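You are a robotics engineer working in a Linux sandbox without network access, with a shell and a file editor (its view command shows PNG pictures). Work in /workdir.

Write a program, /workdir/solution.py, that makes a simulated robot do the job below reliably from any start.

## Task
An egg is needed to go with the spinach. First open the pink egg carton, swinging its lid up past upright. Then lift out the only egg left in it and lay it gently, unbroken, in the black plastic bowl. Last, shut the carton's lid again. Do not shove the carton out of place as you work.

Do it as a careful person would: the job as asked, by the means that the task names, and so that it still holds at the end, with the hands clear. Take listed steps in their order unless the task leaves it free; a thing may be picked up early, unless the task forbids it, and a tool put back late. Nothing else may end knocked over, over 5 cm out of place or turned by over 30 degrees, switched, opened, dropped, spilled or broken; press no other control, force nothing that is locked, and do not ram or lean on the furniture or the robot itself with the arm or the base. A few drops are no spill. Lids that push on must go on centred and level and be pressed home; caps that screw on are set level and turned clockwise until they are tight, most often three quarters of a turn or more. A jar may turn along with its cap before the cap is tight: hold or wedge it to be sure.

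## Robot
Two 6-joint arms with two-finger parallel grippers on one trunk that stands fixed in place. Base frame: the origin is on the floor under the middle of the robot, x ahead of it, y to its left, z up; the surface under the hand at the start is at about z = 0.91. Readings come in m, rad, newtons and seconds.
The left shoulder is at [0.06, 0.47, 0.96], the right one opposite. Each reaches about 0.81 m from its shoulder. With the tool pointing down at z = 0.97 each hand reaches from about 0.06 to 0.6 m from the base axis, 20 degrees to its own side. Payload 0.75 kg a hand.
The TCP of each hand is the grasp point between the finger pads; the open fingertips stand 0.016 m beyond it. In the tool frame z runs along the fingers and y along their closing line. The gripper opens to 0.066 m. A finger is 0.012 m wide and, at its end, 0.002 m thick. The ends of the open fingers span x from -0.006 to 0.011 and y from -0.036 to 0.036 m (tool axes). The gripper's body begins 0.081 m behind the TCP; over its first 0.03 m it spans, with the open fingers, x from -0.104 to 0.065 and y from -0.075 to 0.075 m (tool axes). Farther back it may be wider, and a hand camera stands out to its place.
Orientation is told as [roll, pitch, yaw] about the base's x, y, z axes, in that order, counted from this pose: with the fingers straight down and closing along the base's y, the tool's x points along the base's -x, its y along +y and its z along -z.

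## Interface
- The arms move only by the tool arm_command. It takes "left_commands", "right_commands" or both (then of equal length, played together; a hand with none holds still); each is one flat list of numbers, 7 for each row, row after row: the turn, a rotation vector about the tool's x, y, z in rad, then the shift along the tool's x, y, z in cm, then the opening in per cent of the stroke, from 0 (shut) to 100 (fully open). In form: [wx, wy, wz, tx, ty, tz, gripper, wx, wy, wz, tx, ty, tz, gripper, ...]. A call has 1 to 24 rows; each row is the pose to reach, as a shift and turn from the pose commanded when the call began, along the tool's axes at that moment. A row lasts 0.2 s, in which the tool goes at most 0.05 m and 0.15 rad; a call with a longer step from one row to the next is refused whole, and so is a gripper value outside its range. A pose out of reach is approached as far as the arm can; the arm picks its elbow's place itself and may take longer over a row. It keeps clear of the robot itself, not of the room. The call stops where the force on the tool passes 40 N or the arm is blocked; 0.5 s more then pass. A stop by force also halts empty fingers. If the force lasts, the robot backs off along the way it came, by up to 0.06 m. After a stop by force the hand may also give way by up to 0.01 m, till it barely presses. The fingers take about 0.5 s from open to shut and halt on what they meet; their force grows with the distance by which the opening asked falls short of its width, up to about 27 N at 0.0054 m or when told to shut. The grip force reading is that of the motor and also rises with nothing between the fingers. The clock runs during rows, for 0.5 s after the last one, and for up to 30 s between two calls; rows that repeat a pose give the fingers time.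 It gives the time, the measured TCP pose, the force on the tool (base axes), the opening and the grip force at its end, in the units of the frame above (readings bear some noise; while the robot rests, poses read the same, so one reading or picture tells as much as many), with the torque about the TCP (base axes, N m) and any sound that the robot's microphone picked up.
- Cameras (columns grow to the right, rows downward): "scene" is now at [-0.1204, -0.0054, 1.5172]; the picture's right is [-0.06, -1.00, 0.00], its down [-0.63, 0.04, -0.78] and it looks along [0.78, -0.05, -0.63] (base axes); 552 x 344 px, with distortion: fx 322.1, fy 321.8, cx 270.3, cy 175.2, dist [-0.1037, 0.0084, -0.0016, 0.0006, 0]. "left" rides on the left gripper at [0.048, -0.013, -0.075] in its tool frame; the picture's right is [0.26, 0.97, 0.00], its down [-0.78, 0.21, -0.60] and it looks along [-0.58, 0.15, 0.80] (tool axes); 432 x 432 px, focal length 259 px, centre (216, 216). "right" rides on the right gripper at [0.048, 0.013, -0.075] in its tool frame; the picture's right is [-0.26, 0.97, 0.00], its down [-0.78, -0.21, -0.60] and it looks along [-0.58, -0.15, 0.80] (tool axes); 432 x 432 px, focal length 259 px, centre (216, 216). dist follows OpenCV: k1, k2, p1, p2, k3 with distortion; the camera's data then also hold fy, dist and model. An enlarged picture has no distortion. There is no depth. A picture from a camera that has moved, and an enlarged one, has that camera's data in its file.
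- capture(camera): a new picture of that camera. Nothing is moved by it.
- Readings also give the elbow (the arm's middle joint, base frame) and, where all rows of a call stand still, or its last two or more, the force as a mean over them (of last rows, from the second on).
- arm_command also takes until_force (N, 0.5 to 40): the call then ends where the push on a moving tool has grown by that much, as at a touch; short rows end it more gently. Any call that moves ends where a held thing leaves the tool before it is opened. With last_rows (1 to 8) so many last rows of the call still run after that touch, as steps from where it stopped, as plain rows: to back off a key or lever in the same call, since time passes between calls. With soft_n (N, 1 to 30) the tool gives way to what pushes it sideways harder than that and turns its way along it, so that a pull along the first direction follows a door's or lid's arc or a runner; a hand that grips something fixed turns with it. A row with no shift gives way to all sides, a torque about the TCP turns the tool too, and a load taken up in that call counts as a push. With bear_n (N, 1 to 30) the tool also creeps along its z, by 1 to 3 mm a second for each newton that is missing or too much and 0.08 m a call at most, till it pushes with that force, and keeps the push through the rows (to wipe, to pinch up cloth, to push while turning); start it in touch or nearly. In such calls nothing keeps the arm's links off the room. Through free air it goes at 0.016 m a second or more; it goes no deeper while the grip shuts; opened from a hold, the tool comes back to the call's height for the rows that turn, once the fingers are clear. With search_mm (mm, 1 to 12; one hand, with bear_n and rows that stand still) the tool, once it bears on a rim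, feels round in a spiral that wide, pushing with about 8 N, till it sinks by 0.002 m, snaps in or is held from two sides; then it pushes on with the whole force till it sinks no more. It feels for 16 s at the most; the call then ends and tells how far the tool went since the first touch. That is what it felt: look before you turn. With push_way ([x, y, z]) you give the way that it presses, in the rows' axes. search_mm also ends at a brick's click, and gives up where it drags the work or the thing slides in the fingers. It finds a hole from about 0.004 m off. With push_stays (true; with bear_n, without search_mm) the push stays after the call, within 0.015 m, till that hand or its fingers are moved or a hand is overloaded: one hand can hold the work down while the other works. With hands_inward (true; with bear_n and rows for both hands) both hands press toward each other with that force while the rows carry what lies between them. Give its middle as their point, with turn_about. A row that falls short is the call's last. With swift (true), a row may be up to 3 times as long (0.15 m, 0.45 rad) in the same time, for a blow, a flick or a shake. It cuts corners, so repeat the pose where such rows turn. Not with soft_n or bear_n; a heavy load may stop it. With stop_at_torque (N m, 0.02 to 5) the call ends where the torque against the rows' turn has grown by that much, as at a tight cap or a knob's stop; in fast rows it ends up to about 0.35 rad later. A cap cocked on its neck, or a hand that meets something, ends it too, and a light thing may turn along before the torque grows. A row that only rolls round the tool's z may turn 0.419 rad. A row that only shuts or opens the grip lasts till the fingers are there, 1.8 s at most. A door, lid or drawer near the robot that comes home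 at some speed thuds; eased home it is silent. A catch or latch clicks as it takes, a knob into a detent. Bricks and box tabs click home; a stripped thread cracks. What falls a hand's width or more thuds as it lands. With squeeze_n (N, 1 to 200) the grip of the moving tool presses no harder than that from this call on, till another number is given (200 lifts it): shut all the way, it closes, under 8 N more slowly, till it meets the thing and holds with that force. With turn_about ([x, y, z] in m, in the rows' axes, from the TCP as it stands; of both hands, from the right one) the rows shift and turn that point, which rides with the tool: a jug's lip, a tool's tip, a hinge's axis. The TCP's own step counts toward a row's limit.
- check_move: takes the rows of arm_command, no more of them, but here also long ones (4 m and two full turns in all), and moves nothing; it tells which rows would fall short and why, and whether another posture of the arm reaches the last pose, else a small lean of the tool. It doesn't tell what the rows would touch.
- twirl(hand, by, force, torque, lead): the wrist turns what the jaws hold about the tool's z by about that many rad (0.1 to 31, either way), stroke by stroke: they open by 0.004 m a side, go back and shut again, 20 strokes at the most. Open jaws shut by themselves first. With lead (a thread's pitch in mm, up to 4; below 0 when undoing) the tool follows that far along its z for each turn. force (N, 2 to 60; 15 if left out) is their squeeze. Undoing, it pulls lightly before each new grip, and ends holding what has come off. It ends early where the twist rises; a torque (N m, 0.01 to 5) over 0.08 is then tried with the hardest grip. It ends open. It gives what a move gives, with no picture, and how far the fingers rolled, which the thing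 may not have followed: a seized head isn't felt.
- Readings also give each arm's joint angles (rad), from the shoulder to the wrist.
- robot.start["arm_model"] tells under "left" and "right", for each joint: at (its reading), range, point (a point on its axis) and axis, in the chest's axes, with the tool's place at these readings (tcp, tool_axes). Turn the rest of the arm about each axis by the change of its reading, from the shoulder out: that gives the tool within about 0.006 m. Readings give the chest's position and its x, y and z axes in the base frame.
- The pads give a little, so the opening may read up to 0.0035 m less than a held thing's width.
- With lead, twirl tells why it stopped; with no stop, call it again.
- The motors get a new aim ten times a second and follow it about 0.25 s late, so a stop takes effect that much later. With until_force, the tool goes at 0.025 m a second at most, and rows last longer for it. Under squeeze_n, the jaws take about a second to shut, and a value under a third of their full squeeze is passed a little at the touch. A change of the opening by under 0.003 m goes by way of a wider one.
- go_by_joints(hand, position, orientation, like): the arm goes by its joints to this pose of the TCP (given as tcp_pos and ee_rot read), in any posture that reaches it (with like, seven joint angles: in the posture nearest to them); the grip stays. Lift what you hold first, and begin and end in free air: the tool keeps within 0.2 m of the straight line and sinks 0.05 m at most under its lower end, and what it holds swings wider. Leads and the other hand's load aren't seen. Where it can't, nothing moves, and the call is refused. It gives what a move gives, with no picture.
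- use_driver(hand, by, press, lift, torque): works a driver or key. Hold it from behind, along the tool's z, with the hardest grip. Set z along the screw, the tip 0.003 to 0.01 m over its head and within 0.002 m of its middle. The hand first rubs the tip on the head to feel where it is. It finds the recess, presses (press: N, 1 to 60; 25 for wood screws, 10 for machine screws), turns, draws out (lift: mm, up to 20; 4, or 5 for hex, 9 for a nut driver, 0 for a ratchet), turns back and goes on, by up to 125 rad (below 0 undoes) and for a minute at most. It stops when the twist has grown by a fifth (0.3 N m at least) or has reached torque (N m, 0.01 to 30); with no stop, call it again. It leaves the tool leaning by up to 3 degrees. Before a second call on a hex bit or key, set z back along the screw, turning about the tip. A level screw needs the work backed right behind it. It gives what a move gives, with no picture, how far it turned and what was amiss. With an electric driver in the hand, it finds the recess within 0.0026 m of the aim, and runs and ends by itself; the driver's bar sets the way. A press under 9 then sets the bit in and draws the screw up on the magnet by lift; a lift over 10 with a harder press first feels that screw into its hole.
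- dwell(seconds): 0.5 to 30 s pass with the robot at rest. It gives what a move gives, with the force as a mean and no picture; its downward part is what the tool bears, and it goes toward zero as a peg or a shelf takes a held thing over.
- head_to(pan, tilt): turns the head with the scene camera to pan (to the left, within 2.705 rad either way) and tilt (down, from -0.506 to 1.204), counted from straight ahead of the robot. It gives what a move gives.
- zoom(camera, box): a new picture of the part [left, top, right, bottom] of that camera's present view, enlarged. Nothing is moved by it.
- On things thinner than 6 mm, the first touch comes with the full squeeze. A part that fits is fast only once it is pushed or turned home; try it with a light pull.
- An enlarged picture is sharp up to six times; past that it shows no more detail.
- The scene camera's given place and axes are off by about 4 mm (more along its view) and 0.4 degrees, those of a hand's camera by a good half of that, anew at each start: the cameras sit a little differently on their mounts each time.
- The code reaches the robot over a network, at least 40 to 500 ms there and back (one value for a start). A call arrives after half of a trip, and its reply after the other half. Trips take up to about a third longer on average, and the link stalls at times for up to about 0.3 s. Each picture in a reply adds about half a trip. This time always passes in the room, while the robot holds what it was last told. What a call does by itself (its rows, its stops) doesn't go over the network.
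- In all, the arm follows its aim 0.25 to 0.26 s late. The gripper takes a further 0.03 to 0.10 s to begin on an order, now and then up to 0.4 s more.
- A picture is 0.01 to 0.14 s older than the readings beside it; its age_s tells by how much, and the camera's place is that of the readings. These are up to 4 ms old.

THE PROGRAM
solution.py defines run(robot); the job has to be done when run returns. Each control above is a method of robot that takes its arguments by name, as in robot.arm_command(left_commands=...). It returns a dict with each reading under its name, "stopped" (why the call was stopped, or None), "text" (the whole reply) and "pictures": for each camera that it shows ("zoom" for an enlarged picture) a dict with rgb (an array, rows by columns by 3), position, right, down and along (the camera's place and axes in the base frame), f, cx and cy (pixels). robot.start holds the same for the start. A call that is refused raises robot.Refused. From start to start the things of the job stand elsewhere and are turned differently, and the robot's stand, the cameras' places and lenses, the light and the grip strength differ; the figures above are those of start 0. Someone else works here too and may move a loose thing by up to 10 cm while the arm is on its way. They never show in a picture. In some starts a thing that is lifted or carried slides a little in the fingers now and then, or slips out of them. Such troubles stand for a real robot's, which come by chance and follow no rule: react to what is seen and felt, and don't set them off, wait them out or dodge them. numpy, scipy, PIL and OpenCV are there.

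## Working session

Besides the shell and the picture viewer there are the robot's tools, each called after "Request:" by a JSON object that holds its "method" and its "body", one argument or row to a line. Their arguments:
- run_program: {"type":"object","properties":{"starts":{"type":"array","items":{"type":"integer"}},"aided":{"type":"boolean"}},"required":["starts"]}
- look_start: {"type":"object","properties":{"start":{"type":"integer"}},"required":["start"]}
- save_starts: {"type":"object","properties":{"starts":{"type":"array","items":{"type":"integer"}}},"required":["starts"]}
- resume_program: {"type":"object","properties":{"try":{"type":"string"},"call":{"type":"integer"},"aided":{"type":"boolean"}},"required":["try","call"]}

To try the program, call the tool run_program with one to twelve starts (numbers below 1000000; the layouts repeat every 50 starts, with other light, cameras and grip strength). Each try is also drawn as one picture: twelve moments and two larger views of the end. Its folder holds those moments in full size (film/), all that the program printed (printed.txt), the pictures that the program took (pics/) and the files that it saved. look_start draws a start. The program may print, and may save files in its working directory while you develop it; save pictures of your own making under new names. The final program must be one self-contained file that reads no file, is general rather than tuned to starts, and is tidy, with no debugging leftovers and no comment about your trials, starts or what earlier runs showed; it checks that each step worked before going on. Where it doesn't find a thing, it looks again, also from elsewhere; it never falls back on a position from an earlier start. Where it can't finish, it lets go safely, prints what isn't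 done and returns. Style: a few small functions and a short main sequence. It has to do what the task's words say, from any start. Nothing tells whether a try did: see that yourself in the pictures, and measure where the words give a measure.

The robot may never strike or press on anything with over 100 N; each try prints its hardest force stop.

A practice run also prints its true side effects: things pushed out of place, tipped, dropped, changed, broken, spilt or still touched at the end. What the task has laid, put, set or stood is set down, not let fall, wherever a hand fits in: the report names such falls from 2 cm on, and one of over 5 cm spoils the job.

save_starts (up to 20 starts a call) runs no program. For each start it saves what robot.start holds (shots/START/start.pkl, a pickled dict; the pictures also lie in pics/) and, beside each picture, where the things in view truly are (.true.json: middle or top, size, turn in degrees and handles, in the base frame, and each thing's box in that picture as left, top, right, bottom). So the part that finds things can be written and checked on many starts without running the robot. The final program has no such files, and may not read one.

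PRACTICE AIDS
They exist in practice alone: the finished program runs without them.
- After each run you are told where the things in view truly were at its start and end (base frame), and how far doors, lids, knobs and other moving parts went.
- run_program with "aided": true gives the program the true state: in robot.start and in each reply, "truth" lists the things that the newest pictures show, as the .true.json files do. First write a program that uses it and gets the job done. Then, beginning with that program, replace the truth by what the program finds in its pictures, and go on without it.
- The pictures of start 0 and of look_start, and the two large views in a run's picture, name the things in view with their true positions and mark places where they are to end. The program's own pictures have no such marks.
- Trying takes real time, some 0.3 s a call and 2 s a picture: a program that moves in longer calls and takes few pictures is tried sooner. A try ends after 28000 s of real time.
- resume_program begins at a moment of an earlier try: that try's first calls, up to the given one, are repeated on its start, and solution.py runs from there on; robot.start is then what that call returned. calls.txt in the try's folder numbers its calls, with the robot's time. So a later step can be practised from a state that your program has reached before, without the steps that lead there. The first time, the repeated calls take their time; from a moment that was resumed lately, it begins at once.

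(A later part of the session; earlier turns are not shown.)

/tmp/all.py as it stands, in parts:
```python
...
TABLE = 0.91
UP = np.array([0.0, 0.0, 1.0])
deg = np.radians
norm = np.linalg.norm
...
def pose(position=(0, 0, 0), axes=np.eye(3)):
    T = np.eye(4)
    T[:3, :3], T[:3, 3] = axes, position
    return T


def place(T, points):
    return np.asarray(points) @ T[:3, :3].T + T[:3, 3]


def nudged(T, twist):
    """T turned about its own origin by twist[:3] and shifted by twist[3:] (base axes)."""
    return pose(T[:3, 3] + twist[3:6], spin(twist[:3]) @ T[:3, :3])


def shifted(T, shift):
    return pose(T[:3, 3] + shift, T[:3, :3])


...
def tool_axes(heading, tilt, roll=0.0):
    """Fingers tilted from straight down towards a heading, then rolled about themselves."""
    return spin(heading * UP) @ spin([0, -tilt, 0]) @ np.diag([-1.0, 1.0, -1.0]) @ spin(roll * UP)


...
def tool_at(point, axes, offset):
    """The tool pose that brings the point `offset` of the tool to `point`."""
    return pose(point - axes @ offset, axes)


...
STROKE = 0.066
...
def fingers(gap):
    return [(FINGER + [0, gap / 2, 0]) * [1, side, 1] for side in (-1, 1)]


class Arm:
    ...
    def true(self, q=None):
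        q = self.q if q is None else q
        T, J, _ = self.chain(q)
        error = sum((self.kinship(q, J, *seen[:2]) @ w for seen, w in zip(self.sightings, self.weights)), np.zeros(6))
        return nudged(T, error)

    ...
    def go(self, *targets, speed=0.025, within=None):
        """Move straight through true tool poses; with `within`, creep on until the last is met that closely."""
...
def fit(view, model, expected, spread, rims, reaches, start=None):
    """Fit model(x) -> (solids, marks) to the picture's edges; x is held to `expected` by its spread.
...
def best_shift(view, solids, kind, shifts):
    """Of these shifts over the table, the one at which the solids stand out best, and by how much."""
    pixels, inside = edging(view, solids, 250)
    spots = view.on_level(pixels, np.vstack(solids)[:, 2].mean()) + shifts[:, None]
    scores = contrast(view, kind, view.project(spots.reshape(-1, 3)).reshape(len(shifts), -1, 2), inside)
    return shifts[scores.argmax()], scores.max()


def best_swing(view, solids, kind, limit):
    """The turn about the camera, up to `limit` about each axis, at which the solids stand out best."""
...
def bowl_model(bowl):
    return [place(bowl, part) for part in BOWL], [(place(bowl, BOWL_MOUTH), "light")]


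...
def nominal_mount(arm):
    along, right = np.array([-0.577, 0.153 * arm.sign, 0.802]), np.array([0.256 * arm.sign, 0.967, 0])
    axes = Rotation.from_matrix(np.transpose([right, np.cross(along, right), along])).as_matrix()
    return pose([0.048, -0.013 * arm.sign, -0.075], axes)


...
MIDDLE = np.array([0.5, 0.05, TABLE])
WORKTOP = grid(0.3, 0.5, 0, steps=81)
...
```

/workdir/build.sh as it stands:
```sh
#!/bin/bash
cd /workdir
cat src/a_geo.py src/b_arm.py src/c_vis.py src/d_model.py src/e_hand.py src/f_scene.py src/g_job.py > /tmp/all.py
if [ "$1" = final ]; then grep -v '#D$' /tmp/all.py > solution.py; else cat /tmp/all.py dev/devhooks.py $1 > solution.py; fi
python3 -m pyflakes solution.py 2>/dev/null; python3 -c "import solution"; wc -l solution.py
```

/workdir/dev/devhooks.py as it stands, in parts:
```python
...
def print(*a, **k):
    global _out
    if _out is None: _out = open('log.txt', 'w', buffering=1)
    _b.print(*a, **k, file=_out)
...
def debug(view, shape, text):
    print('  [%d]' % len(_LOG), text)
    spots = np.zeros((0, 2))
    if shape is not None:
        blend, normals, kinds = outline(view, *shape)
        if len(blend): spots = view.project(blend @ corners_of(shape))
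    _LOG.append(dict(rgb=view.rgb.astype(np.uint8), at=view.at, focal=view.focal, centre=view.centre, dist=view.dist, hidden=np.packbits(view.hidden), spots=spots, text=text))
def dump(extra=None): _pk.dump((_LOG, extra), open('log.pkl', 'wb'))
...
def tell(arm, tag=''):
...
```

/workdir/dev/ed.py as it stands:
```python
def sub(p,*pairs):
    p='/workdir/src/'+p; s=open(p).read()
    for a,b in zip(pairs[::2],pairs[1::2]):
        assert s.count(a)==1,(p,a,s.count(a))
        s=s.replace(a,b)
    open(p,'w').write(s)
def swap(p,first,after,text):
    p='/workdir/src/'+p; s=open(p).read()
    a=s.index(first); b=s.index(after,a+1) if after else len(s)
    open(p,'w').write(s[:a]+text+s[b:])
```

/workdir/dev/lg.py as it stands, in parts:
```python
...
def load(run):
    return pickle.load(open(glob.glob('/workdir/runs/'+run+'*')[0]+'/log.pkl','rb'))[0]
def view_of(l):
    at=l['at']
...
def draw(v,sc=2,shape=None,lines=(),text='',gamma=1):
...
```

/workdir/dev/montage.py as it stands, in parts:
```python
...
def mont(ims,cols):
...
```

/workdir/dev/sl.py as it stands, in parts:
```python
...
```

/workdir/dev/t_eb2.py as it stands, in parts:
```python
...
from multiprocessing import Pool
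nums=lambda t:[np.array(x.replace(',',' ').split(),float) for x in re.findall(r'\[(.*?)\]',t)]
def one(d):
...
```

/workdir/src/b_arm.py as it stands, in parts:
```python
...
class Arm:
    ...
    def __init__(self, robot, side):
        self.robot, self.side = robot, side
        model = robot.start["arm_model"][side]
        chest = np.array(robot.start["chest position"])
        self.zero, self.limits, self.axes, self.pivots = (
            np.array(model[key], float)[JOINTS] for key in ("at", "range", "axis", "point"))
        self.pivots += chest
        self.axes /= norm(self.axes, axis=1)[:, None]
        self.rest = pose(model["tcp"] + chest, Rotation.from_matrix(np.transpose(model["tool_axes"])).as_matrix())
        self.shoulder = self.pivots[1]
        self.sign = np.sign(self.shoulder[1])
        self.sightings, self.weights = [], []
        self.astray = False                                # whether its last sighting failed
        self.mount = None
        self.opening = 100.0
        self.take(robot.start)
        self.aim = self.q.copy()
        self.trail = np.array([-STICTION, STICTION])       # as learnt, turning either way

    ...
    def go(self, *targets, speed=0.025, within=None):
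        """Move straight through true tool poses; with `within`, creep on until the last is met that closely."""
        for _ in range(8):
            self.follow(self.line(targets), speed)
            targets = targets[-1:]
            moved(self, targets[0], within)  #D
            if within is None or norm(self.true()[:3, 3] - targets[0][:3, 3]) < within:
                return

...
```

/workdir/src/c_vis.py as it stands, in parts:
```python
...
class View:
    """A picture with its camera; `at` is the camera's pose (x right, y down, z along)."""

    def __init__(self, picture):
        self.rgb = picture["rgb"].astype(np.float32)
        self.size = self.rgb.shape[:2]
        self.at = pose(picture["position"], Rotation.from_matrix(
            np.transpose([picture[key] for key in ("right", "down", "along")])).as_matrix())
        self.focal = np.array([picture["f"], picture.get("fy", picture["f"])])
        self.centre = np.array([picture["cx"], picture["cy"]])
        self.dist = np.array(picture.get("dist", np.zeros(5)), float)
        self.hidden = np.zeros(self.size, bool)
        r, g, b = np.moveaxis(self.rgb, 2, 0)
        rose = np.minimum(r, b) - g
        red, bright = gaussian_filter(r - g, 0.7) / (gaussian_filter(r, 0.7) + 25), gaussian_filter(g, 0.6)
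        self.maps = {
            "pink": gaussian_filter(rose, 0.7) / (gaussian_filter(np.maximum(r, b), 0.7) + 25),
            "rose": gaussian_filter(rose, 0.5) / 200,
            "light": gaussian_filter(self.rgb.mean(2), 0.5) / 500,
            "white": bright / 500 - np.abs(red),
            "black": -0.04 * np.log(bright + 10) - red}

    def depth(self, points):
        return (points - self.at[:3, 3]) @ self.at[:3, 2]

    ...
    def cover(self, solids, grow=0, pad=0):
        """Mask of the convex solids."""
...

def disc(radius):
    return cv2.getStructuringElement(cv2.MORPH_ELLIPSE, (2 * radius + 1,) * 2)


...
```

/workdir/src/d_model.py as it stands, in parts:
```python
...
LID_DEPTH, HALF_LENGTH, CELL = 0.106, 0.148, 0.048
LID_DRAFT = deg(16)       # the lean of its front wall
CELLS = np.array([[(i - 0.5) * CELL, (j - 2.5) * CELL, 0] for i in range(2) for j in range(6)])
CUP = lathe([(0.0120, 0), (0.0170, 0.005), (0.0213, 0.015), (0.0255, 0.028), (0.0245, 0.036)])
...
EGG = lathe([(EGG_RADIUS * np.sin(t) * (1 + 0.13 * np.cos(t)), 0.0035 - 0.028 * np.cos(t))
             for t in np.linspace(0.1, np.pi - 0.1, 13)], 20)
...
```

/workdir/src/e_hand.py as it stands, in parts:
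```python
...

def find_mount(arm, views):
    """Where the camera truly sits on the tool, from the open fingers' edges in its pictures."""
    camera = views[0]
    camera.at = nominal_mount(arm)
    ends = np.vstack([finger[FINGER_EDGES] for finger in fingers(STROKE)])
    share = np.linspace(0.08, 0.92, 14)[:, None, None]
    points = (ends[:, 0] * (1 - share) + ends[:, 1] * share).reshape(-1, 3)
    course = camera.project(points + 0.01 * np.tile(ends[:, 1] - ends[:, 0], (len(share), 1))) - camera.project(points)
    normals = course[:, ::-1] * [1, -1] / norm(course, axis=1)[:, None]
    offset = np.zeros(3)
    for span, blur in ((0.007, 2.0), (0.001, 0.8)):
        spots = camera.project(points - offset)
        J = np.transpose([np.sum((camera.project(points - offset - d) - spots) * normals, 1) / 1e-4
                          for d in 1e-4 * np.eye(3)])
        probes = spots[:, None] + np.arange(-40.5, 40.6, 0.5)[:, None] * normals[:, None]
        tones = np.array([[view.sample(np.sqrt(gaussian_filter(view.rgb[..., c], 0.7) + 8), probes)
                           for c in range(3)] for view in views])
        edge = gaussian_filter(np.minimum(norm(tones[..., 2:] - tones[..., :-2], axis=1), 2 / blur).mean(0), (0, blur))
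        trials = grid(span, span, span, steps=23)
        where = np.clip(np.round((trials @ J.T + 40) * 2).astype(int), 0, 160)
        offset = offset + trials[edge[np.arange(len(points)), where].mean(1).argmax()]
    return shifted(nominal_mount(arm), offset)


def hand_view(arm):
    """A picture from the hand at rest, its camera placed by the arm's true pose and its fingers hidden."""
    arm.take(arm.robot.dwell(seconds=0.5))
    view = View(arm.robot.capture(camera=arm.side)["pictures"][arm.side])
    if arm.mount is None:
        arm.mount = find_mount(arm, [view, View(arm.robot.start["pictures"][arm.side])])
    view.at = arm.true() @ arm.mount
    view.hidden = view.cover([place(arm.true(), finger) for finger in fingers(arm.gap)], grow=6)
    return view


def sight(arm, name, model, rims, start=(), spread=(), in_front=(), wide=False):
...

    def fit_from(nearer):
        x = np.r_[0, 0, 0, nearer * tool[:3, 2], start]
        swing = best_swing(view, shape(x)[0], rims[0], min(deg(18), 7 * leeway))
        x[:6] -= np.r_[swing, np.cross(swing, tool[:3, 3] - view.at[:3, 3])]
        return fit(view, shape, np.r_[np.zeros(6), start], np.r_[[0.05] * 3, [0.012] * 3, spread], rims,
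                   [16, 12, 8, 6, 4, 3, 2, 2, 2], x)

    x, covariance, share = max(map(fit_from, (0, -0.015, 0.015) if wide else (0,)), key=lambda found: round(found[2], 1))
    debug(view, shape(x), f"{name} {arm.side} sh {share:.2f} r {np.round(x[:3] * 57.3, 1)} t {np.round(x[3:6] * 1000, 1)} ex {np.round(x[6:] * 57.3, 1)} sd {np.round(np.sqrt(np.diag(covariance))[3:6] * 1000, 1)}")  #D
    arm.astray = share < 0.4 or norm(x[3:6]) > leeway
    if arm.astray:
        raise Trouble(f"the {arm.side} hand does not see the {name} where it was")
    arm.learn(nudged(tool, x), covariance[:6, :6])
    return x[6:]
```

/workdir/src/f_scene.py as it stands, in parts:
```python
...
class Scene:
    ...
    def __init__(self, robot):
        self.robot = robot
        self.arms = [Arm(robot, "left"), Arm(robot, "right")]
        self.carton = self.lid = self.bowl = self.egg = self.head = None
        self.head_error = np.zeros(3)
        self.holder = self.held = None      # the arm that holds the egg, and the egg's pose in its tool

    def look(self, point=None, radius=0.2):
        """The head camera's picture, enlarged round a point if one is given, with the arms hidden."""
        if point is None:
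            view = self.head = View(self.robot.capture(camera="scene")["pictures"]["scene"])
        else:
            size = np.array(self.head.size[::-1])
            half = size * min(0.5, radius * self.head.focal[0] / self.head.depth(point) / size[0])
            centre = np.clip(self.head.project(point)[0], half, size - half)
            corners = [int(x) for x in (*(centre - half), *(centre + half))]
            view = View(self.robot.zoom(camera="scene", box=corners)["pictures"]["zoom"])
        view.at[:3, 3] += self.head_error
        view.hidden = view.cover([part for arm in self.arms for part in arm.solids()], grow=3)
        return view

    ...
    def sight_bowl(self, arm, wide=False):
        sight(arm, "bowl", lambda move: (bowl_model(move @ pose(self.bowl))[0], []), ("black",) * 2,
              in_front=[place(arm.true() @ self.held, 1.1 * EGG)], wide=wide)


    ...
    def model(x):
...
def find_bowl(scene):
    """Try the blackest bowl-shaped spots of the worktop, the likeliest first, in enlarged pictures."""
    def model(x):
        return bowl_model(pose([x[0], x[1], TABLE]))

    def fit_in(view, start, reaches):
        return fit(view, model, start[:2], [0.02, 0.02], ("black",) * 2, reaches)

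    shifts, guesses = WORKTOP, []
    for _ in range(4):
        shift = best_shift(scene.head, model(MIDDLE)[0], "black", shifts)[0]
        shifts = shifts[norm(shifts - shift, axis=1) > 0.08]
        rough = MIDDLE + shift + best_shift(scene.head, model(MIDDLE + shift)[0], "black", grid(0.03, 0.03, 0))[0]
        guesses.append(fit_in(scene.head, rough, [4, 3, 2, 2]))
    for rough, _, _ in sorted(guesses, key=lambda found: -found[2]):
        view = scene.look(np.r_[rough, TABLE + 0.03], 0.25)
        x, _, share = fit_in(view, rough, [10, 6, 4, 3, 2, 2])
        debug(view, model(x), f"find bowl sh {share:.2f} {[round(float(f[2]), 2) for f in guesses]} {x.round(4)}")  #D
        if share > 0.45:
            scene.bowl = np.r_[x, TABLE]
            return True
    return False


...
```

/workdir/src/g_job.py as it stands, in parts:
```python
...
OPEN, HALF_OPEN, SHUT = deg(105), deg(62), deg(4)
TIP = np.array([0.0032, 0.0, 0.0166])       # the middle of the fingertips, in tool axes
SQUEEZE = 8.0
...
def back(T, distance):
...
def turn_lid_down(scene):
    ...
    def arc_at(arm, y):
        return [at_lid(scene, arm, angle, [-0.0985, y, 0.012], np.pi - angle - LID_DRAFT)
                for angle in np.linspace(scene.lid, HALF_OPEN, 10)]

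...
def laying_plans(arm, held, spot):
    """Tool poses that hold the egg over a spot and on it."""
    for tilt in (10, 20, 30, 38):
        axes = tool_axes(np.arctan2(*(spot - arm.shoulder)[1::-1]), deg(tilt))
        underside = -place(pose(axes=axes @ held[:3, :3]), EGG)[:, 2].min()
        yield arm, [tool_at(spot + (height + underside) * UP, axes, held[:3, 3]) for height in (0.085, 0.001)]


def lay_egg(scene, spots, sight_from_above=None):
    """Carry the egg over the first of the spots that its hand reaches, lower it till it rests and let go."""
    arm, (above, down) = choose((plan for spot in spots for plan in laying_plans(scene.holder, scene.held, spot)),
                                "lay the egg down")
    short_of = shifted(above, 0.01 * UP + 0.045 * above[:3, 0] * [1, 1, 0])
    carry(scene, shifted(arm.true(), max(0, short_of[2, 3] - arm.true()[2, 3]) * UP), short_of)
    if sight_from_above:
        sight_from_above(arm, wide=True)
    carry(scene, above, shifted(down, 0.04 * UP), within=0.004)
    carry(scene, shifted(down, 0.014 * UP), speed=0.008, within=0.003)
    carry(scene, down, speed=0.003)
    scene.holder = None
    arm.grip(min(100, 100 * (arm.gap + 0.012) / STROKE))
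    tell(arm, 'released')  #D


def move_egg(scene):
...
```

Request:
{"method": "resume_program", "body": {
  "try": "024_start108",
  "call": 24,
  "aided": true
}}

```text
start 108: the program ran to its end; ended at 180 s after 63 calls; force stops 0; side effects: none; picture: runs/028_start108/film.png
truly, at the start (base frame, m): egg carton lid middle [0.653, -0.22, 0.979], turned to 6.8 degrees (shut 0.0, open 165.0); black plastic bowl middle [0.5, 0.108, 0.939], turned -2.0 degrees; egg carton middle [0.65, -0.22, 0.93], turned -90.0 degrees
truly, at the end (base frame, m): egg carton lid middle [0.742, -0.22, 0.995], turned to 106.3 degrees (shut 0.0, open 165.0); egg middle [0.515, 0.108, 0.933], turned -97.0 degrees; black plastic bowl middle [0.501, 0.12, 0.939], turned -4.0 degrees
truly, parts that move: egg carton lid turns from 0 (shut) to 165 (open) degrees: 6.8 at the start, 6.8 to 106.3 on the way, 106.3 at the end; seasoning jar flip lid turns from 0 (shut) to 150 (open) degrees: -0 at the start, -0 to -0 on the way, -0 at the end
Done
```

```bash
cd /workdir && grep -A40 'plan hand' runs/028_start108/log.txt | sed -e 's/| lid.*egg/egg/' -e 's/lead.*bowl/bowl/' | cut -c1-150 | tail -n +4; python3 dev/sl.py 024_start108,028_start108 4 1 '/bowl l|egg l'  '[-2:]'
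```

```text
        ~ 112.1 None err [ 0.8  1.5 -8.3] rot [0.9 0.6 0.1] bowl [0.5, 0.108, 0.939]
  [6] egg left sh 0.81 r [-0.2 -0.5  0.6] t [8.8 4.3 3.4] ex [-0.3  3. ] sd [4.8 3.3 4.6]
        ~ 117.4 0.003 err [ 0.7  0.3 -0.5] rot [ 0.3 -0.1  0.5] bowl [0.5, 0.108, 0.939]
  [7] egg left sh 0.88 r [ 0.1 -0.2  0. ] t [ 3.1 -0.2  1.3] ex [-1.7  0.8] sd [2.5 1.8 2.2]
        ~ 121.5 0.002 err [ 0.5 -1.5 -2.2] rot [ 0.2  0.1 -0.2] bowl [0.5, 0.108, 0.939]
        ~ 123.0 0.002 err [-0.2  0.1 -7.8] rot [0.3 0.8 0. ] bowl [0.5, 0.108, 0.939]
        ~ 124.4 0.002 err [ 1.3  1.2 -6.4] rot [ 1.2 -0.3 -0.2] bowl [0.5, 0.108, 0.939]
        ~ 125.9 0.002 err [ 0.3  0.7 -6.8] rot [ 0.7  0.4 -0.1] bowl [0.5, 0.108, 0.939]
        ~ 127.2 0.002 err [ 0.7  0.1 -5. ] rot [ 0.4  0.4 -0. ] bowl [0.5, 0.108, 0.939]
        ~ 128.5 0.002 err [ 0.9 -0.6 -2.1] rot [-0.   0.3  0. ] bowl [0.5, 0.108, 0.939]
        ~ 130.0 0.002 err [ 0.3 -0.7 -1.6] rot [ 0.3 -0.3 -0.2] bowl [0.5, 0.108, 0.939]
        ~ 132.0 0.002 err [ 0.8  0.7 -2.1] rot [ 0.1  0.2 -0. ] bowl [0.5, 0.108, 0.939]
        ~ 133.5 0.002 err [ 0.9 -0.5 -1.9] rot [-0.2  0.5  0.4] bowl [0.5, 0.108, 0.939]
        ~ 134.8 0.002 err [-0.3 -0.8  1.7] rot [-0.2 -0.1  0.2] bowl [0.5, 0.108, 0.939]
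     gripped l t 138.7 [ 4.7360e-01 -6.0000e-04  1.0103e+00] j5 0.92 str 0.523 F 14 gap 0.045 9.2 egg [0.462, -0.005, 0.997] 67 bowl [0.5, 0.108, 0.93
        ~ 142.8 None err [-0.7 -1.2 -0. ] rot [-0.4  0.3  0. ] bowl [0.5, 0.108, 0.939]
   plan lay the egg down left 0.51 [0.515 0.11  0.942] [ 0.39 -0.31 -0.87]
        ~ 155.3 None err [-2.9  0.8 -2.3] rot [ 0.4  0.7 -0.2] bowl [0.5, 0.108, 0.939]
     carried l t 155.3 [0.4818 0.1347 1.0338] j5 0.98 str 0.501 F 7 gap 0.045 9.3 egg [0.472, 0.137, 1.018] 95 bowl [0.5, 0.108, 0.939] 
  [8] bowl left sh 0.68 r [ 8.   0.3 -0.7] t [-6.5 -4.3 -6.2] ex [] sd [1.1 1.5 0.9]
        ~ 161.7 0.004 err [-1.9  1.3  1.1] rot [-0.1  0.8  0.1] bowl [0.5, 0.108, 0.939]
     carried l t 161.7 [0.5135 0.1111 0.9832] j5 0.88 str 0.517 F 4 gap 0.045 9.1 egg [0.512, 0.112, 0.975] 96 bowl [0.5, 0.108, 0.939] 
        ~ 163.5 0.003 err [-0.1  0.   0.7] rot [ 0.1  0.3 -0.1] bowl [0.5, 0.108, 0.939]
     carried l t 163.5 [0.5153 0.1098 0.9568] j5 0.8 str 0.509 F 6 gap 0.045 9.8 egg [0.514, 0.112, 0.949] 96 bowl [0.5, 0.108, 0.939] 
        ~ 165.6 None err [-0.2 -0.   1.7] rot [-0.2 -0.2  0.2] bowl [0.5, 0.109, 0.94]
     carried l t 165.6 [0.5153 0.1098 0.9438] j5 0.75 str 0.503 F 7 gap 0.045 9.1 egg [0.514, 0.112, 0.935] 95 bowl [0.5, 0.109, 0.94] 
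     released l t 167.1 [0.5154 0.1093 0.944 ] j5 0.74 str 0.503 F 5 gap 0.0572 0.6 egg [0.515, 0.105, 0.934] 97 bowl [0.501, 0.115, 0.939] 
        ~ 171.4 None err [-0.4 -0.5 -1.4] rot [0.4 0.2 0.3] bowl [0.501, 0.12, 0.939]
  [9] find carton sh 0.94 [ 0.6689 -0.2162] [  0.3 108.7] -0.0000
  [10] find bowl sh 0.76 [0.76, 0.26, 0.23, 0.33] [0.5159 0.1258]
  [11] find egg sh 0.23 [ 0.7017 -0.3519  0.9417] [ 1.    0.01 -0.01]
  [12] find egg sh 1.61 [0.524  0.1127 0.9342] [ 1.    0.01 -0.03]
Done
```

View /workdir/dev/m.png

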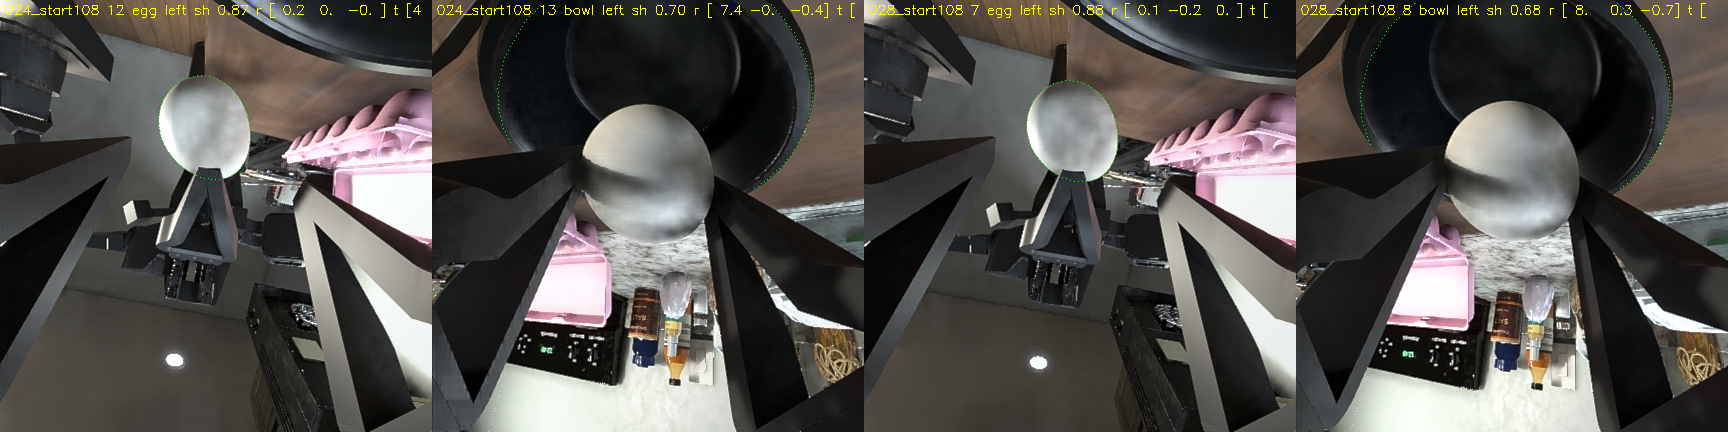

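```bash
cd /workdir && cat > dev/t_bw.py <<'EOF'
import sys,glob,pickle,re
sys.path.insert(0,'/workdir/dev')
from lg import *
nums=lambda t:[np.array(x.replace(',',' ').split(),float) for x in re.findall(r'\[(.*?)\]',t)]
ims=[]
for d in sum((sorted(glob.glob('/workdir/runs/'+r+'*')) for r in sys.argv[1].split(',')),[]):
    L=pickle.load(open(d+'/log.pkl','rb'))[0]; o=[]
    for k,l in enumerate(L):
        if l['text'].startswith('find bowl'): bowl=np.r_[nums(l['text'])[1],TABLE]
        if not re.match('bowl (left|right)',l['text']): continue
        class A: sign=1 if 'left' in l['text'] else -1
        for name in ('black','a','b'):
            v=view_of(l); tool=v.at@np.linalg.inv(nominal_mount(A))
            r,g,b=np.moveaxis(gaussian_filter(v.rgb,(.7,.7,0)),2,0)
            v.maps['a']=-(g+4*(r-g))/500; v.maps['b']=-(np.minimum(g,110)+3*(r-b).clip(0))/500
            shape=lambda x:(bowl_model(tool@np.linalg.inv(nudged(tool,x))@pose(bowl))[0],[])
            def ff(n):
                x=np.r_[0,0,0,n*tool[:3,2]]; sw=best_swing(v,shape(x)[0],name,deg(12)); x[:6]-=np.r_[sw,np.cross(sw,tool[:3,3]-v.at[:3,3])]
                return fit(v,shape,np.zeros(6),[.05]*3+[.012]*3,(name,)*2,[16,12,8,6,4,3,2,2,2],x)
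            x,c,sh=max(map(ff,(0,-.015,.015)),key=lambda f:round(f[2],1))
            o.append(f'{sh:.2f} {norm(x[:3])*57.3:.1f} z{x[5]*1000:+.0f}')
            if name==sys.argv[2]: ims.append(draw(v,.6,shape(x),text=d[-12:])[:170])
    print(d.split('/')[-1],*o,sep=' | ')
cv2.imwrite('/workdir/dev/m.png',mont(ims,6))
EOF
python3 dev/t_bw.py 021,022_start58,022_start63,024,018,020_start17 a
```

```text
021_start1 | 0.88 1.5 z-5 | 0.88 2.3 z-6 | 0.89 2.5 z-6
021_start10 | 0.90 1.5 z-3 | 1.00 1.0 z-3 | 0.98 1.1 z-3
021_start15 | 0.98 3.9 z-11 | 0.98 3.2 z-13 | 0.96 2.8 z-13
021_start17 | 0.79 1.1 z-8 | 0.82 3.9 z-8 | 0.82 4.2 z-8
021_start2 | 0.93 1.6 z-0 | 1.00 0.7 z-1 | 0.97 0.7 z-1
022_start58 | 0.87 2.5 z-3 | 0.75 0.5 z-4 | 0.77 0.5 z-4
022_start63 | 0.73 4.3 z-8 | 0.66 3.2 z-7 | 0.79 2.4 z-8
024_start108 | 0.84 2.4 z-6 | 0.85 2.8 z-7 | 0.63 2.5 z-10
024_start111 | 0.87 1.9 z+2 | 0.88 2.8 z+2 | 0.89 2.6 z+2
024_start113 | 0.87 3.0 z-12 | 0.82 1.9 z-12 | 0.65 2.0 z-12
024_start114 | 0.87 3.6 z-3 | 0.86 3.7 z-4 | 0.84 3.8 z-4
024_start65 | 0.87 4.1 z-7 | 0.86 3.2 z-7 | 0.86 3.2 z-7
024_start67 | 0.87 1.5 z-5 | 0.65 2.0 z+4 | 0.68 1.7 z+4
018_start13 | 0.99 2.8 z-12 | 0.91 3.9 z-9 | 0.90 3.5 z-9
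018_start4 | 0.89 0.6 z-5 | 0.99 1.0 z-2 | 0.99 1.0 z-2 | 0.92 1.5 z-2 | 0.97 1.7 z-2 | 0.87 1.6 z+10
018_start8 | 1.00 1.6 z-6 | 0.67 2.4 z-5 | 0.64 2.4 z-4
020_start17 | 0.68 1.1 z-14 | 0.96 1.4 z-2 | 0.93 0.7 z-2
```

```bash
cd /workdir && sed -i "s/for name in ('black','a','b'):/for name in ('c','d','e'):/; s/            shape=lambda/            v.maps['c']=(v.maps['a']+v.maps['black'])*.7; v.maps['d']=-(g\/800+(r-g)\/(r+60)*1.5); v.maps['e']=v.maps['a']*.4+v.maps['black']\n            shape=lambda/; s/ff,(0,-.015,.015)/ff,(0,-.008,.008,-.016,.016)/; s/round(f\[2\],1)/round(f[2]*20)/" dev/t_bw.py; python3 dev/t_bw.py 021,022_start58,022_start63,024,028,018,020_start17 c
```

```text
021_start1 | 0.88 2.1 z-5 | 0.88 1.9 z-5 | 0.89 0.4 z-5
021_start10 | 0.94 1.5 z-2 | 0.89 1.8 z-3 | 0.90 1.9 z-3
021_start15 | 0.98 3.2 z-12 | 0.98 3.4 z-12 | 0.98 3.4 z-12
021_start17 | 0.83 2.6 z-8 | 0.85 2.1 z-8 | 0.84 2.4 z-8
021_start2 | 0.98 0.8 z-0 | 0.93 1.2 z-0 | 0.94 1.3 z-0
022_start58 | 0.75 1.1 z-3 | 0.82 2.2 z-3 | 0.81 2.2 z-3
022_start63 | 0.81 2.9 z-9 | 0.82 3.0 z-8 | 0.78 2.6 z-8
024_start108 | 0.87 3.0 z-6 | 0.86 3.0 z-6 | 0.86 3.1 z-6
024_start111 | 0.90 2.7 z+3 | 0.88 2.7 z+3 | 0.91 2.2 z+2
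024_start113 | 0.83 1.4 z-12 | 0.90 1.8 z-12 | 0.89 1.8 z-12
024_start114 | 0.87 3.6 z-4 | 0.86 3.4 z-4 | 0.87 3.5 z-3
024_start65 | 0.88 3.6 z-7 | 0.89 3.7 z-7 | 0.89 3.7 z-7
024_start67 | 0.63 3.8 z-4 | 0.65 2.2 z-3 | 0.86 4.1 z-4
028_start108 | 0.87 2.9 z-8 | 0.85 3.1 z-8 | 0.85 3.4 z-8
018_start13 | 1.00 2.6 z-12 | 1.00 3.0 z-12 | 1.00 2.9 z-12
018_start4 | 0.98 1.0 z-2 | 0.95 1.1 z-5 | 0.95 1.2 z-5 | 0.98 1.5 z-2 | 0.98 1.4 z-2 | 0.98 1.4 z-2
018_start8 | 0.68 2.4 z-4 | 0.70 2.4 z-4 | 1.00 1.5 z-6
020_start17 | 0.93 1.6 z-2 | 0.85 1.4 z-2 | 0.89 1.5 z-2
```

View /workdir/dev/m.png

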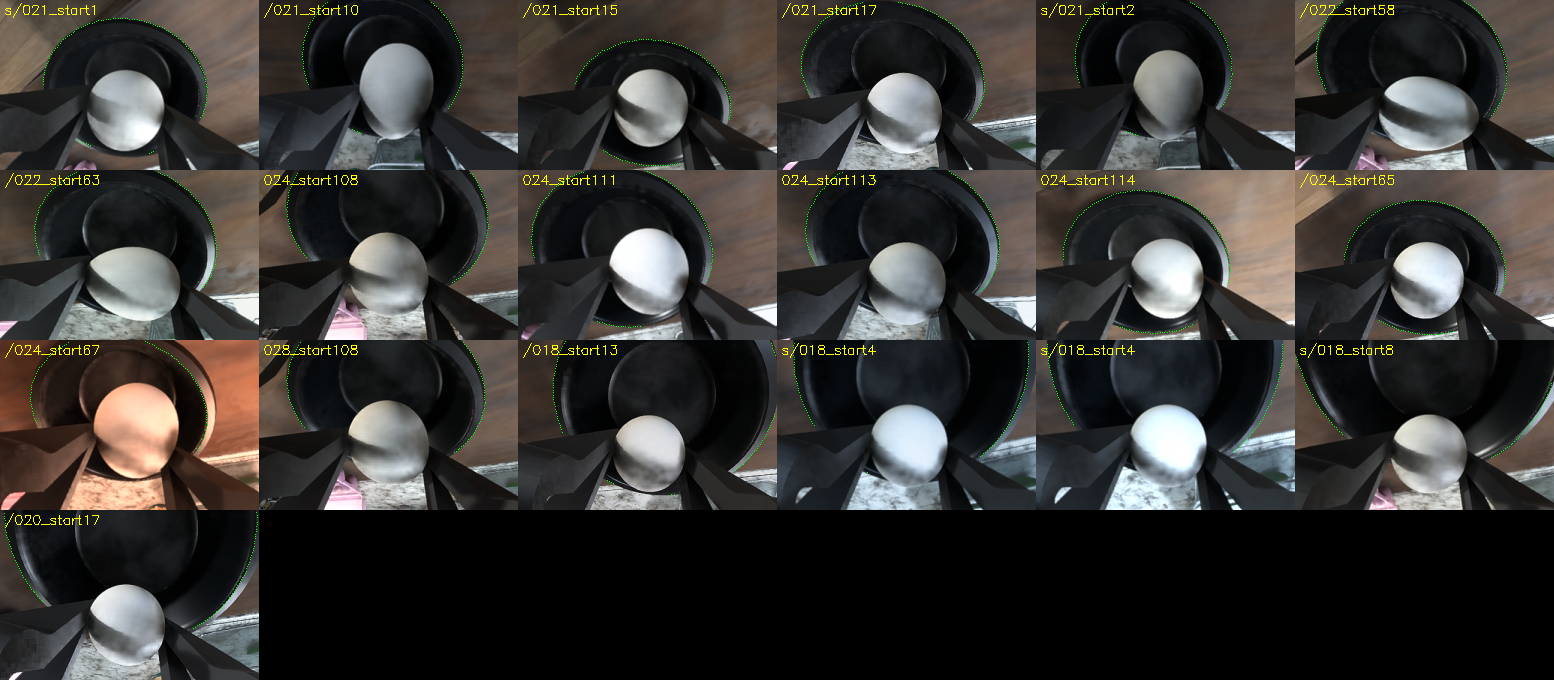

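```bash
cd /workdir && python3 - <<'EOF'
import sys; sys.path.insert(0,'dev')
from ed import *
sub('c_vis.py','''"black": -0.04 * np.log(bright + 10) - red}''','''"black": -0.04 * np.log(bright + 10) - red - gaussian_filter(4 * r - 3 * g, 0.7) / 1250}''')
sub('e_hand.py','''    x, covariance, share = max(map(fit_from, (0, -0.015, 0.015) if wide else (0,)), key=lambda found: round(found[2], 1))
''','''    fits = map(fit_from, (0, -0.008, 0.008, -0.016, 0.016) if wide else (0,))
    x, covariance, share = max(fits, key=lambda found: round(20 * found[2]))
''')
sub('g_job.py','LID_DRAFT','PINCH_LEAN','''TIP = np''','''PINCH_LEAN = deg(13)                        # how the lid's front wall leans between the pads
TIP = np''',
'''        axes = tool_axes(np.arctan2(*(spot - arm.shoulder)[1::-1]), deg(tilt))
        underside = -place(pose(axes=axes @ held[:3, :3]), EGG)[:, 2].min()
        yield arm, [tool_at(spot + (height + underside) * UP, axes, held[:3, 3]) for height in (0.085, 0.001)]
''','''        axes = tool_axes(np.arctan2(*(spot - arm.shoulder)[1::-1]), deg(tilt))
        resting = spot + axes[:, 2] * [0.015, 0.015, 0] - place(pose(axes=axes @ held[:3, :3]), EGG)[:, 2].min() * UP
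        yield arm, [tool_at(resting + height * UP, axes, held[:3, 3]) for height in (0.085, 0.001)]
''','''"""Tool poses that hold the egg over a spot and on it."""''','''"""Tool poses that hold the egg over a spot and on it; a tilted hand reaches a little beyond, to clear a rim."""''',
'''    tell(arm, 'released')  #D
''','''    tell(arm, 'released')  #D
    arm.go(shifted(back(arm.true(), 0.02), 0.015 * UP), speed=0.008)
''')
sub('d_model.py','''LID_DRAFT = deg(16)       # the lean of its front wall
''','')
EOF
./build.sh; cat > dev/t_wb.py <<'EOF'
import sys,glob,pickle
sys.path.insert(0,'/workdir/dev')
from lg import *
R=[]
for d in sorted(glob.glob('/workdir/shots/*'),key=lambda d:int(d.split('/')[-1])):
    st=pickle.load(open(d+'/start.pkl','rb'))
    for cam in ('left','right','scene'):
        v=View(st['pictures'][cam]); c=gaussian_filter(v.rgb,(1,1,0))+2
        if cam!='scene':
            class A: sign=1 if cam=='left' else -1
            v.at=nominal_mount(A); m=cv2.erode(v.cover([f[:7] for f in fingers(STROKE)]).astype(np.uint8),disc(3))>0
        else: m=c[...,1]>np.percentile(c[...,1],70)
        m&=c.max(2)<250
        R.append((d.split('/')[-1],cam,*np.median(np.log(c[m][:,[0,2]]/c[m][:,[1]]),0),np.median(c[m][:,1])))
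for cam in ('left','right','scene'):
    r=[x for x in R if x[1]==cam]
    print(cam,'r/g',np.percentile([x[2] for x in r],[0,5,25,50,75,95,100]).round(2),'b/g',np.percentile([x[3] for x in r],[0,5,25,50,75,95,100]).round(2),'g',np.percentile([x[4] for x in r],[0,5,50,95,100]).round(),[x[0] for x in sorted(r,key=lambda x:x[2])][:2],[x[0] for x in sorted(r,key=lambda x:x[2])][-2:])
EOF
python3 dev/t_wb.py; python3 dev/t_rb.py | grep -v '^   ' | tr '\n' ' ' | sed 's/\[[^]]*\]//g'
```

```text
1113 solution.py
left r/g [-0.11 -0.1  -0.08 -0.04 -0.03  0.    0.03] b/g [-0.09 -0.02  0.01  0.03  0.06  0.09  0.11] g [27. 30. 40. 57. 68.] ['4', '107'] ['13', '106']
right r/g [-0.1  -0.09 -0.05 -0.02  0.    0.03  0.04] b/g [-0.1  -0.07 -0.03  0.02  0.05  0.08  0.1 ] g [32. 42. 53. 78. 82.] ['107', '4'] ['110', '13']
scene r/g [-0.1  -0.09 -0.06 -0.03 -0.02  0.01  0.06] b/g [-0.07 -0.05 -0.02 -0.01  0.01  0.03  0.07] g [100. 116. 138. 160. 179.] ['102', '109'] ['118', '5']
0 1  0.64 | 1 1  0.62 | 2 1  0.78 | 3 1  0.63 | 4 1  0.52 | 5 1  0.62 | 6 1  0.57 | 7 1  0.71 | 8 1  0.74 | 9 1  0.71 | 10 1  0.72 | 11 4  0.18 |  12 4  0.15 |  13 4  0.17 |  14 4  0.13 |  15 1  0.67 | 16 1  0.52 | 17 4  0.21 |  18 1  0.59 | 19 1  0.64 | 65 1  0.79 | 100 1  0.55 | 101 1  0.72 | 102 1  0.68 | 103 1  0.55 | 104 1  0.66 | 105 1  0.65 | 106 1  0.61 | 107 1  0.60 | 108 1  0.78 | 109 1  0.65 | 110 1  0.69 | 111 1  0.82 | 112 4  0.13 |  113 1  0.71 | 114 1  0.74 | 115 1  0.62 | 116 1  0.69 | 117 4  0.22 |  118 1  0.71 |  
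```

```bash
cd /workdir && ls runs/024_start67/pics | head -40 | tr '\n' ' '; cat > dev/t_rb2.py <<'EOF'
import sys,glob,pickle,json,re
sys.path.insert(0,'/workdir/dev')
from lg import *
nums=lambda t:[np.array(x.replace(',',' ').split(),float) for x in re.findall(r'\[(.*?)\]',t)]
for d in sum((sorted(glob.glob('/workdir/runs/'+r+'*')) for r in sys.argv[1].split(',')),[]):
    L=pickle.load(open(d+'/log.pkl','rb'))[0]; B=[l for l in L if l['text'].startswith('find bowl')]
    if not B: continue
    bowl=np.r_[nums(B[0]['text'])[1],TABLE]
    f=sorted(glob.glob(d+'/pics/*scene.png'))[3]; j=json.load(open(f[:-4]+'.json'))
    j=j.get('camera',j); v=View(dict(j,rgb=cv2.imread(f)[:,:,::-1])); o=[]
    z=view_of(B[0])
    for w in (0,1):
        for u in (v,z):
            r,g,b=np.moveaxis(u.rgb,2,0); u.maps['t']=u.maps['black']+(1-w)*gaussian_filter(4*r-3*g,.7)/1250
        near=norm(WORKTOP+MIDDLE-bowl,axis=1)<.03; far=norm(WORKTOP+MIDDLE-bowl,axis=1)>.1; m=bowl_model(pose(MIDDLE))[0]
        sh=fit(z,lambda x:bowl_model(pose([*x,TABLE])),bowl[:2],[.02,.02],('t',)*2,[10,6,4,3,2,2])[2]
        o.append('%.1f,%.2f'%(best_shift(v,m,'t',WORKTOP[near])[1]/best_shift(v,m,'t',WORKTOP[far])[1],sh))
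    print(d.split('start')[-1],*o,end=' | ')
EOF
python3 dev/t_rb2.py 018,019,020,021,022,024; python3 dev/sl.py 024_start67 5 0.6 '[0,2,9,11,13]'
```

```text
000_left.json 000_left.png 000_right.json 000_right.png 000_scene.json 000_scene.png 002_scene.json 002_scene.png 003_zoom.json 003_zoom.png 007_right.json 007_right.png 013_right.json 013_right.png 017_right.json 017_right.png 034_scene.json 034_scene.png 035_zoom.json 035_zoom.png 036_scene.json 036_scene.png 037_zoom.json 037_zoom.png 038_zoom.json 038_zoom.png 039_zoom.json 039_zoom.png 043_right.json 043_right.png 047_right.json 047_right.png 052_right.json 052_right.png 072_left.json 072_left.png 077_left.json 077_left.png 100_left.json 100_left.png 13 1.1,0.70 1.3,0.71 | 4 0.7,0.68 0.9,0.70 | 8 2.5,0.80 2.2,0.79 | 11 2.2,0.78 2.0,0.74 | 14 2.0,0.72 1.7,0.71 | 3 2.2,0.60 1.9,0.60 | 6 1.4,0.70 1.3,0.69 | 7 1.1,0.73 1.2,0.75 | 9 2.2,0.76 1.9,0.74 | 0 1.6,0.67 1.7,0.65 | 15 1.5,0.80 1.1,0.73 | 16 1.7,0.56 1.4,0.58 | 17 1.4,0.71 1.2,0.71 | 18 0.6,0.73 0.8,0.74 | 19 2.2,0.70 2.0,0.70 | 1 2.0,0.80 2.1,0.76 | 10 0.4,0.67 0.6,0.71 | 15 1.4,0.81 1.0,0.74 | 17 1.3,0.72 1.1,0.71 | 2 0.4,0.76 0.5,0.78 | 58 2.3,0.75 2.0,0.77 | 63 1.0,0.68 1.0,0.67 | 67 1.5,0.75 1.7,0.71 | 108 2.1,0.70 1.8,0.73 | 111 2.0,0.79 1.8,0.80 | 113 1.2,0.70 1.3,0.67 | 114 1.6,0.78 1.7,0.73 | 65 2.0,0.83 1.6,0.77 | 67 1.5,0.76 1.8,0.73 | 
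```

View /workdir/dev/m.png

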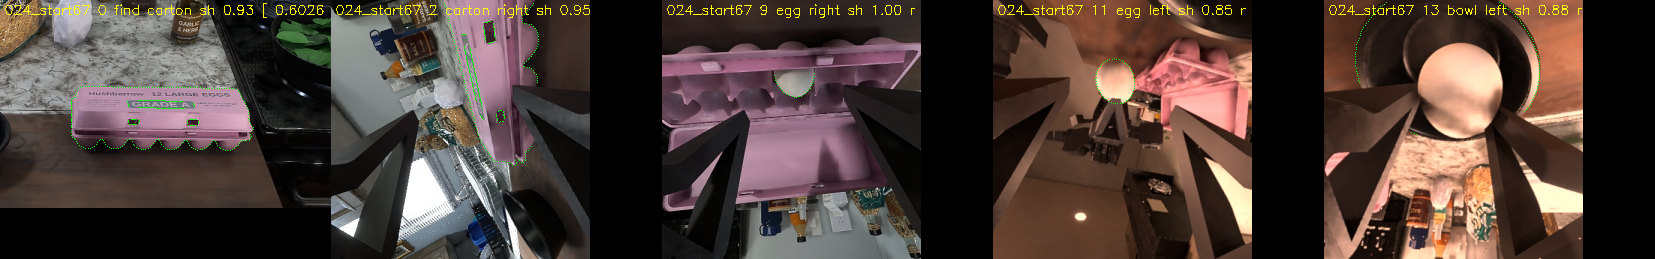

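```bash
cd /workdir && python3 - <<'EOF'
import sys; sys.path.insert(0,'dev')
from ed import *
sub('c_vis.py','''    def __init__(self, picture):
        self.rgb = picture["rgb"].astype(np.float32)
''','''    def __init__(self, picture, tint=1.0):
        self.rgb = (picture["rgb"] / tint).astype(np.float32)
''','''- red - gaussian_filter(4 * r - 3 * g, 0.7) / 1250}''','''- np.maximum(red, 0) - np.maximum(gaussian_filter(4 * r - 3 * g, 0.7), bright) / 1250}''',
'''def disc(radius):''','''def tint_of(rgb, grey):
    """A camera's colour cast, from the pixels that show grey things."""
    colours = gaussian_filter(rgb + 2.0, (1, 1, 0))[grey]
    return np.median(colours / colours.mean(1, keepdims=True), 0)


def disc(radius):''')
sub('e_hand.py','''def find_mount(arm, views):
    """Where the camera truly sits on the tool, from the open fingers' edges in its pictures."""
    camera = views[0]
''','''def study_camera(arm, views):
    """Learn where the camera truly sits on the tool, and its colour cast, from the open fingers in its pictures."""
    camera = views[0]
''','''    return shifted(nominal_mount(arm), offset)
''','''    camera.at = arm.mount = shifted(nominal_mount(arm), offset)
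    arm.tint = tint_of(views[1].rgb, camera.cover([finger[:7] for finger in fingers(STROKE)]))
''','''    view = View(arm.robot.capture(camera=arm.side)["pictures"][arm.side])
    if arm.mount is None:
        arm.mount = find_mount(arm, [view, View(arm.robot.start["pictures"][arm.side])])
''','''    picture = arm.robot.capture(camera=arm.side)["pictures"][arm.side]
    if arm.mount is None:
        study_camera(arm, [View(picture), View(arm.robot.start["pictures"][arm.side])])
        print('   tint', arm.side, arm.tint.round(2))  #D
    view = View(picture, arm.tint)
''')
sub('b_arm.py','        self.mount = None\n','        self.mount = self.tint = None                      # its camera\'s pose on the tool, and colour cast\n')
sub('f_scene.py','''        self.head_error = np.zeros(3)
''','''        self.head_error = np.zeros(3)
        rgb = robot.start["pictures"]["scene"]["rgb"]
        low, high = np.percentile(rgb[..., 1], [70, 95])
        self.tint = tint_of(rgb, (rgb[..., 1] >= low) & (rgb[..., 1] <= high))
''','View(self.robot.capture(camera="scene")["pictures"]["scene"])','View(self.robot.capture(camera="scene")["pictures"]["scene"], self.tint)',
'box=corners)["pictures"]["zoom"])','box=corners)["pictures"]["zoom"], self.tint)',
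'''    for _ in range(4):
        shift = best_shift(scene.head, model(MIDDLE)[0]''','''    for _ in range(8):
        shift = best_shift(scene.head, model(MIDDLE)[0]''','key=lambda found: -found[2]):','key=lambda found: -found[2])[:3]:')
EOF
sed -i 's/rgb=view.rgb.astype(np.uint8)/rgb=view.rgb.clip(0, 255).astype(np.uint8)/' dev/devhooks.py; ./build.sh; python3 - <<'EOF'
import re
p='/workdir/dev/t_rb2.py'; s=open(p).read()
s=s.replace("v=View(dict(j,rgb=cv2.imread(f)[:,:,::-1])); o=[]","rgb=cv2.imread(sorted(glob.glob(d+'/pics/*scene.png'))[0])[:,:,::-1]; lo,hi=np.percentile(rgb[...,1],[70,95]); t=tint_of(rgb,(rgb[...,1]>=lo)&(rgb[...,1]<=hi)); v=View(dict(j,rgb=cv2.imread(f)[:,:,::-1]),t); o=[]")
s=s.replace("z=view_of(B[0])","z=view_of(dict(B[0],rgb=B[0]['rgb']/t))").replace("for w in (0,1):","for w in (1,):")
open(p,'w').write(s)
p='/workdir/dev/t_bw.py'; s=open(p).read()
s=s.replace("for name in ('c','d','e'):","for name in ('black',):").replace("v=view_of(l); tool","v=view_of(l); at=v.at; v.at=nominal_mount(A); t=tint_of(cv2.imread(d+'/pics/000_%s.png'%('left' if A.sign>0 else 'right'))[:,:,::-1],v.cover([f[:7] for f in fingers(STROKE)])); v=view_of(dict(l,rgb=l['rgb']/t)); tool").replace("sep=' | ')","end=' | ')").replace("print(d.split('/')[-1]","print(d.split('start')[-1]")
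open(p,'w').write(s)
EOF
python3 dev/t_rb2.py 018,019,020,021,022,024; echo; echo;  python3 dev/t_bw.py 021,022_start58,022_start63,024,018,020_start17 black
```

```text
1125 solution.py
13 1.2,0.72 | 4 1.5,0.72 | 8 2.0,0.79 | 11 1.9,0.72 | 14 1.4,0.69 | 3 1.9,0.62 | 6 1.3,0.69 | 7 1.4,0.76 | 9 1.7,0.73 | 0 1.6,0.67 | 15 1.1,0.70 | 16 1.4,0.58 | 17 1.4,0.71 | 18 1.7,0.74 | 19 1.7,0.72 | 1 1.6,0.73 | 10 1.6,0.71 | 15 1.1,0.70 | 17 1.5,0.73 | 2 1.0,0.72 | 58 2.0,0.76 | 63 1.1,0.70 | 67 1.2,0.72 | 108 1.5,0.75 | 111 1.5,0.78 | 113 1.2,0.66 | 114 1.5,0.74 | 65 1.3,0.69 | 67 1.2,0.73 | 

1 0.89 2.0 z-5 | 10 0.96 1.5 z-2 | 15 0.98 3.3 z-12 | 17 0.85 2.6 z-8 | 2 0.95 1.1 z-1 | 58 0.74 0.9 z-3 | 63 0.84 3.1 z-9 | 108 0.89 3.0 z-6 | 111 0.91 2.3 z+2 | 113 0.78 1.8 z-12 | 114 0.86 3.5 z-3 | 65 0.88 3.7 z-7 | 67 0.66 6.4 z-12 | 13 1.00 3.0 z-12 | 4 0.99 0.9 z-2 0.99 1.5 z-2 | 8 0.69 2.3 z-4 | 17 0.96 1.2 z-2 | 
```

```bash
cd /workdir && sed -i "s/for name in ('black',):/for name in ('black','f','g'):/; s/            shape=lambda/            red=(r-g)\/(r+25); v.maps['f']=-0.04*np.log(g+10)-red; v.maps['g']=-(r-g)\/150\n            shape=lambda/" dev/t_bw.py; python3 dev/t_bw.py 021,022_start58,022_start63,024,018,020_start17 black | tr '|' '\n'
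```

```text
1 0.89 2.0 z-5 0.89 1.0 z-5 0.91 0.6 z-6 
 10 0.96 1.5 z-2 0.85 1.4 z-2 0.93 1.7 z-3 
 15 0.98 3.3 z-12 0.98 3.7 z-11 0.88 2.3 z-12 
 17 0.85 2.6 z-8 0.79 1.3 z-8 0.86 3.5 z-8 
 2 0.95 1.1 z-1 0.93 1.2 z-0 0.69 1.0 z+0 
 58 0.74 0.9 z-3 0.88 2.4 z-3 0.74 1.2 z-3 
 63 0.84 3.1 z-9 0.80 3.5 z-8 0.83 2.0 z-8 
 108 0.89 3.0 z-6 0.86 3.5 z-6 0.84 2.9 z-6 
 111 0.91 2.3 z+2 0.89 2.2 z+2 0.89 2.9 z+3 
 113 0.78 1.8 z-12 0.88 2.7 z-12 0.86 1.4 z-12 
 114 0.86 3.5 z-3 0.89 3.5 z-3 0.86 3.9 z-3 
 65 0.88 3.7 z-7 0.88 4.0 z-7 0.83 3.2 z-7 
 67 0.66 6.4 z-12 0.80 2.1 z-7 0.78 2.1 z-7 
 13 1.00 3.0 z-12 0.99 3.2 z-12 0.98 2.6 z-12 
 4 0.99 0.9 z-2 0.98 1.1 z-1 0.88 0.8 z-6 0.99 1.5 z-2 0.96 1.7 z-2 0.90 1.5 z-2 
 8 0.69 2.3 z-4 1.00 1.4 z-6 1.00 1.0 z-6 
 17 0.96 1.2 z-2 0.87 1.4 z-2 0.88 0.6 z-5 
 
```

```bash
cd /workdir && python3 - <<'EOF'
import sys; sys.path.insert(0,'dev')
from ed import *
swap('c_vis.py','        self.maps = {','\n    def depth','''        drab = -0.04 * np.log(bright + 10) - red
        self.maps = {
            "pink": gaussian_filter(rose, 0.7) / (gaussian_filter(np.maximum(r, b), 0.7) + 25),
            "rose": gaussian_filter(rose, 0.5) / 200,
            "light": gaussian_filter(self.rgb.mean(2), 0.5) / 500,
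            "white": bright / 500 - np.abs(red),
            "drab": drab,
            "black": drab + np.minimum(red, 0) - np.maximum(gaussian_filter(4 * r - 3 * g, 0.7), bright) / 1250}
''')
sub('f_scene.py','[0], []), ("black",) * 2,','[0], []), ("drab",) * 2,')
EOF
./build.sh
```

```text
1127 solution.py
```

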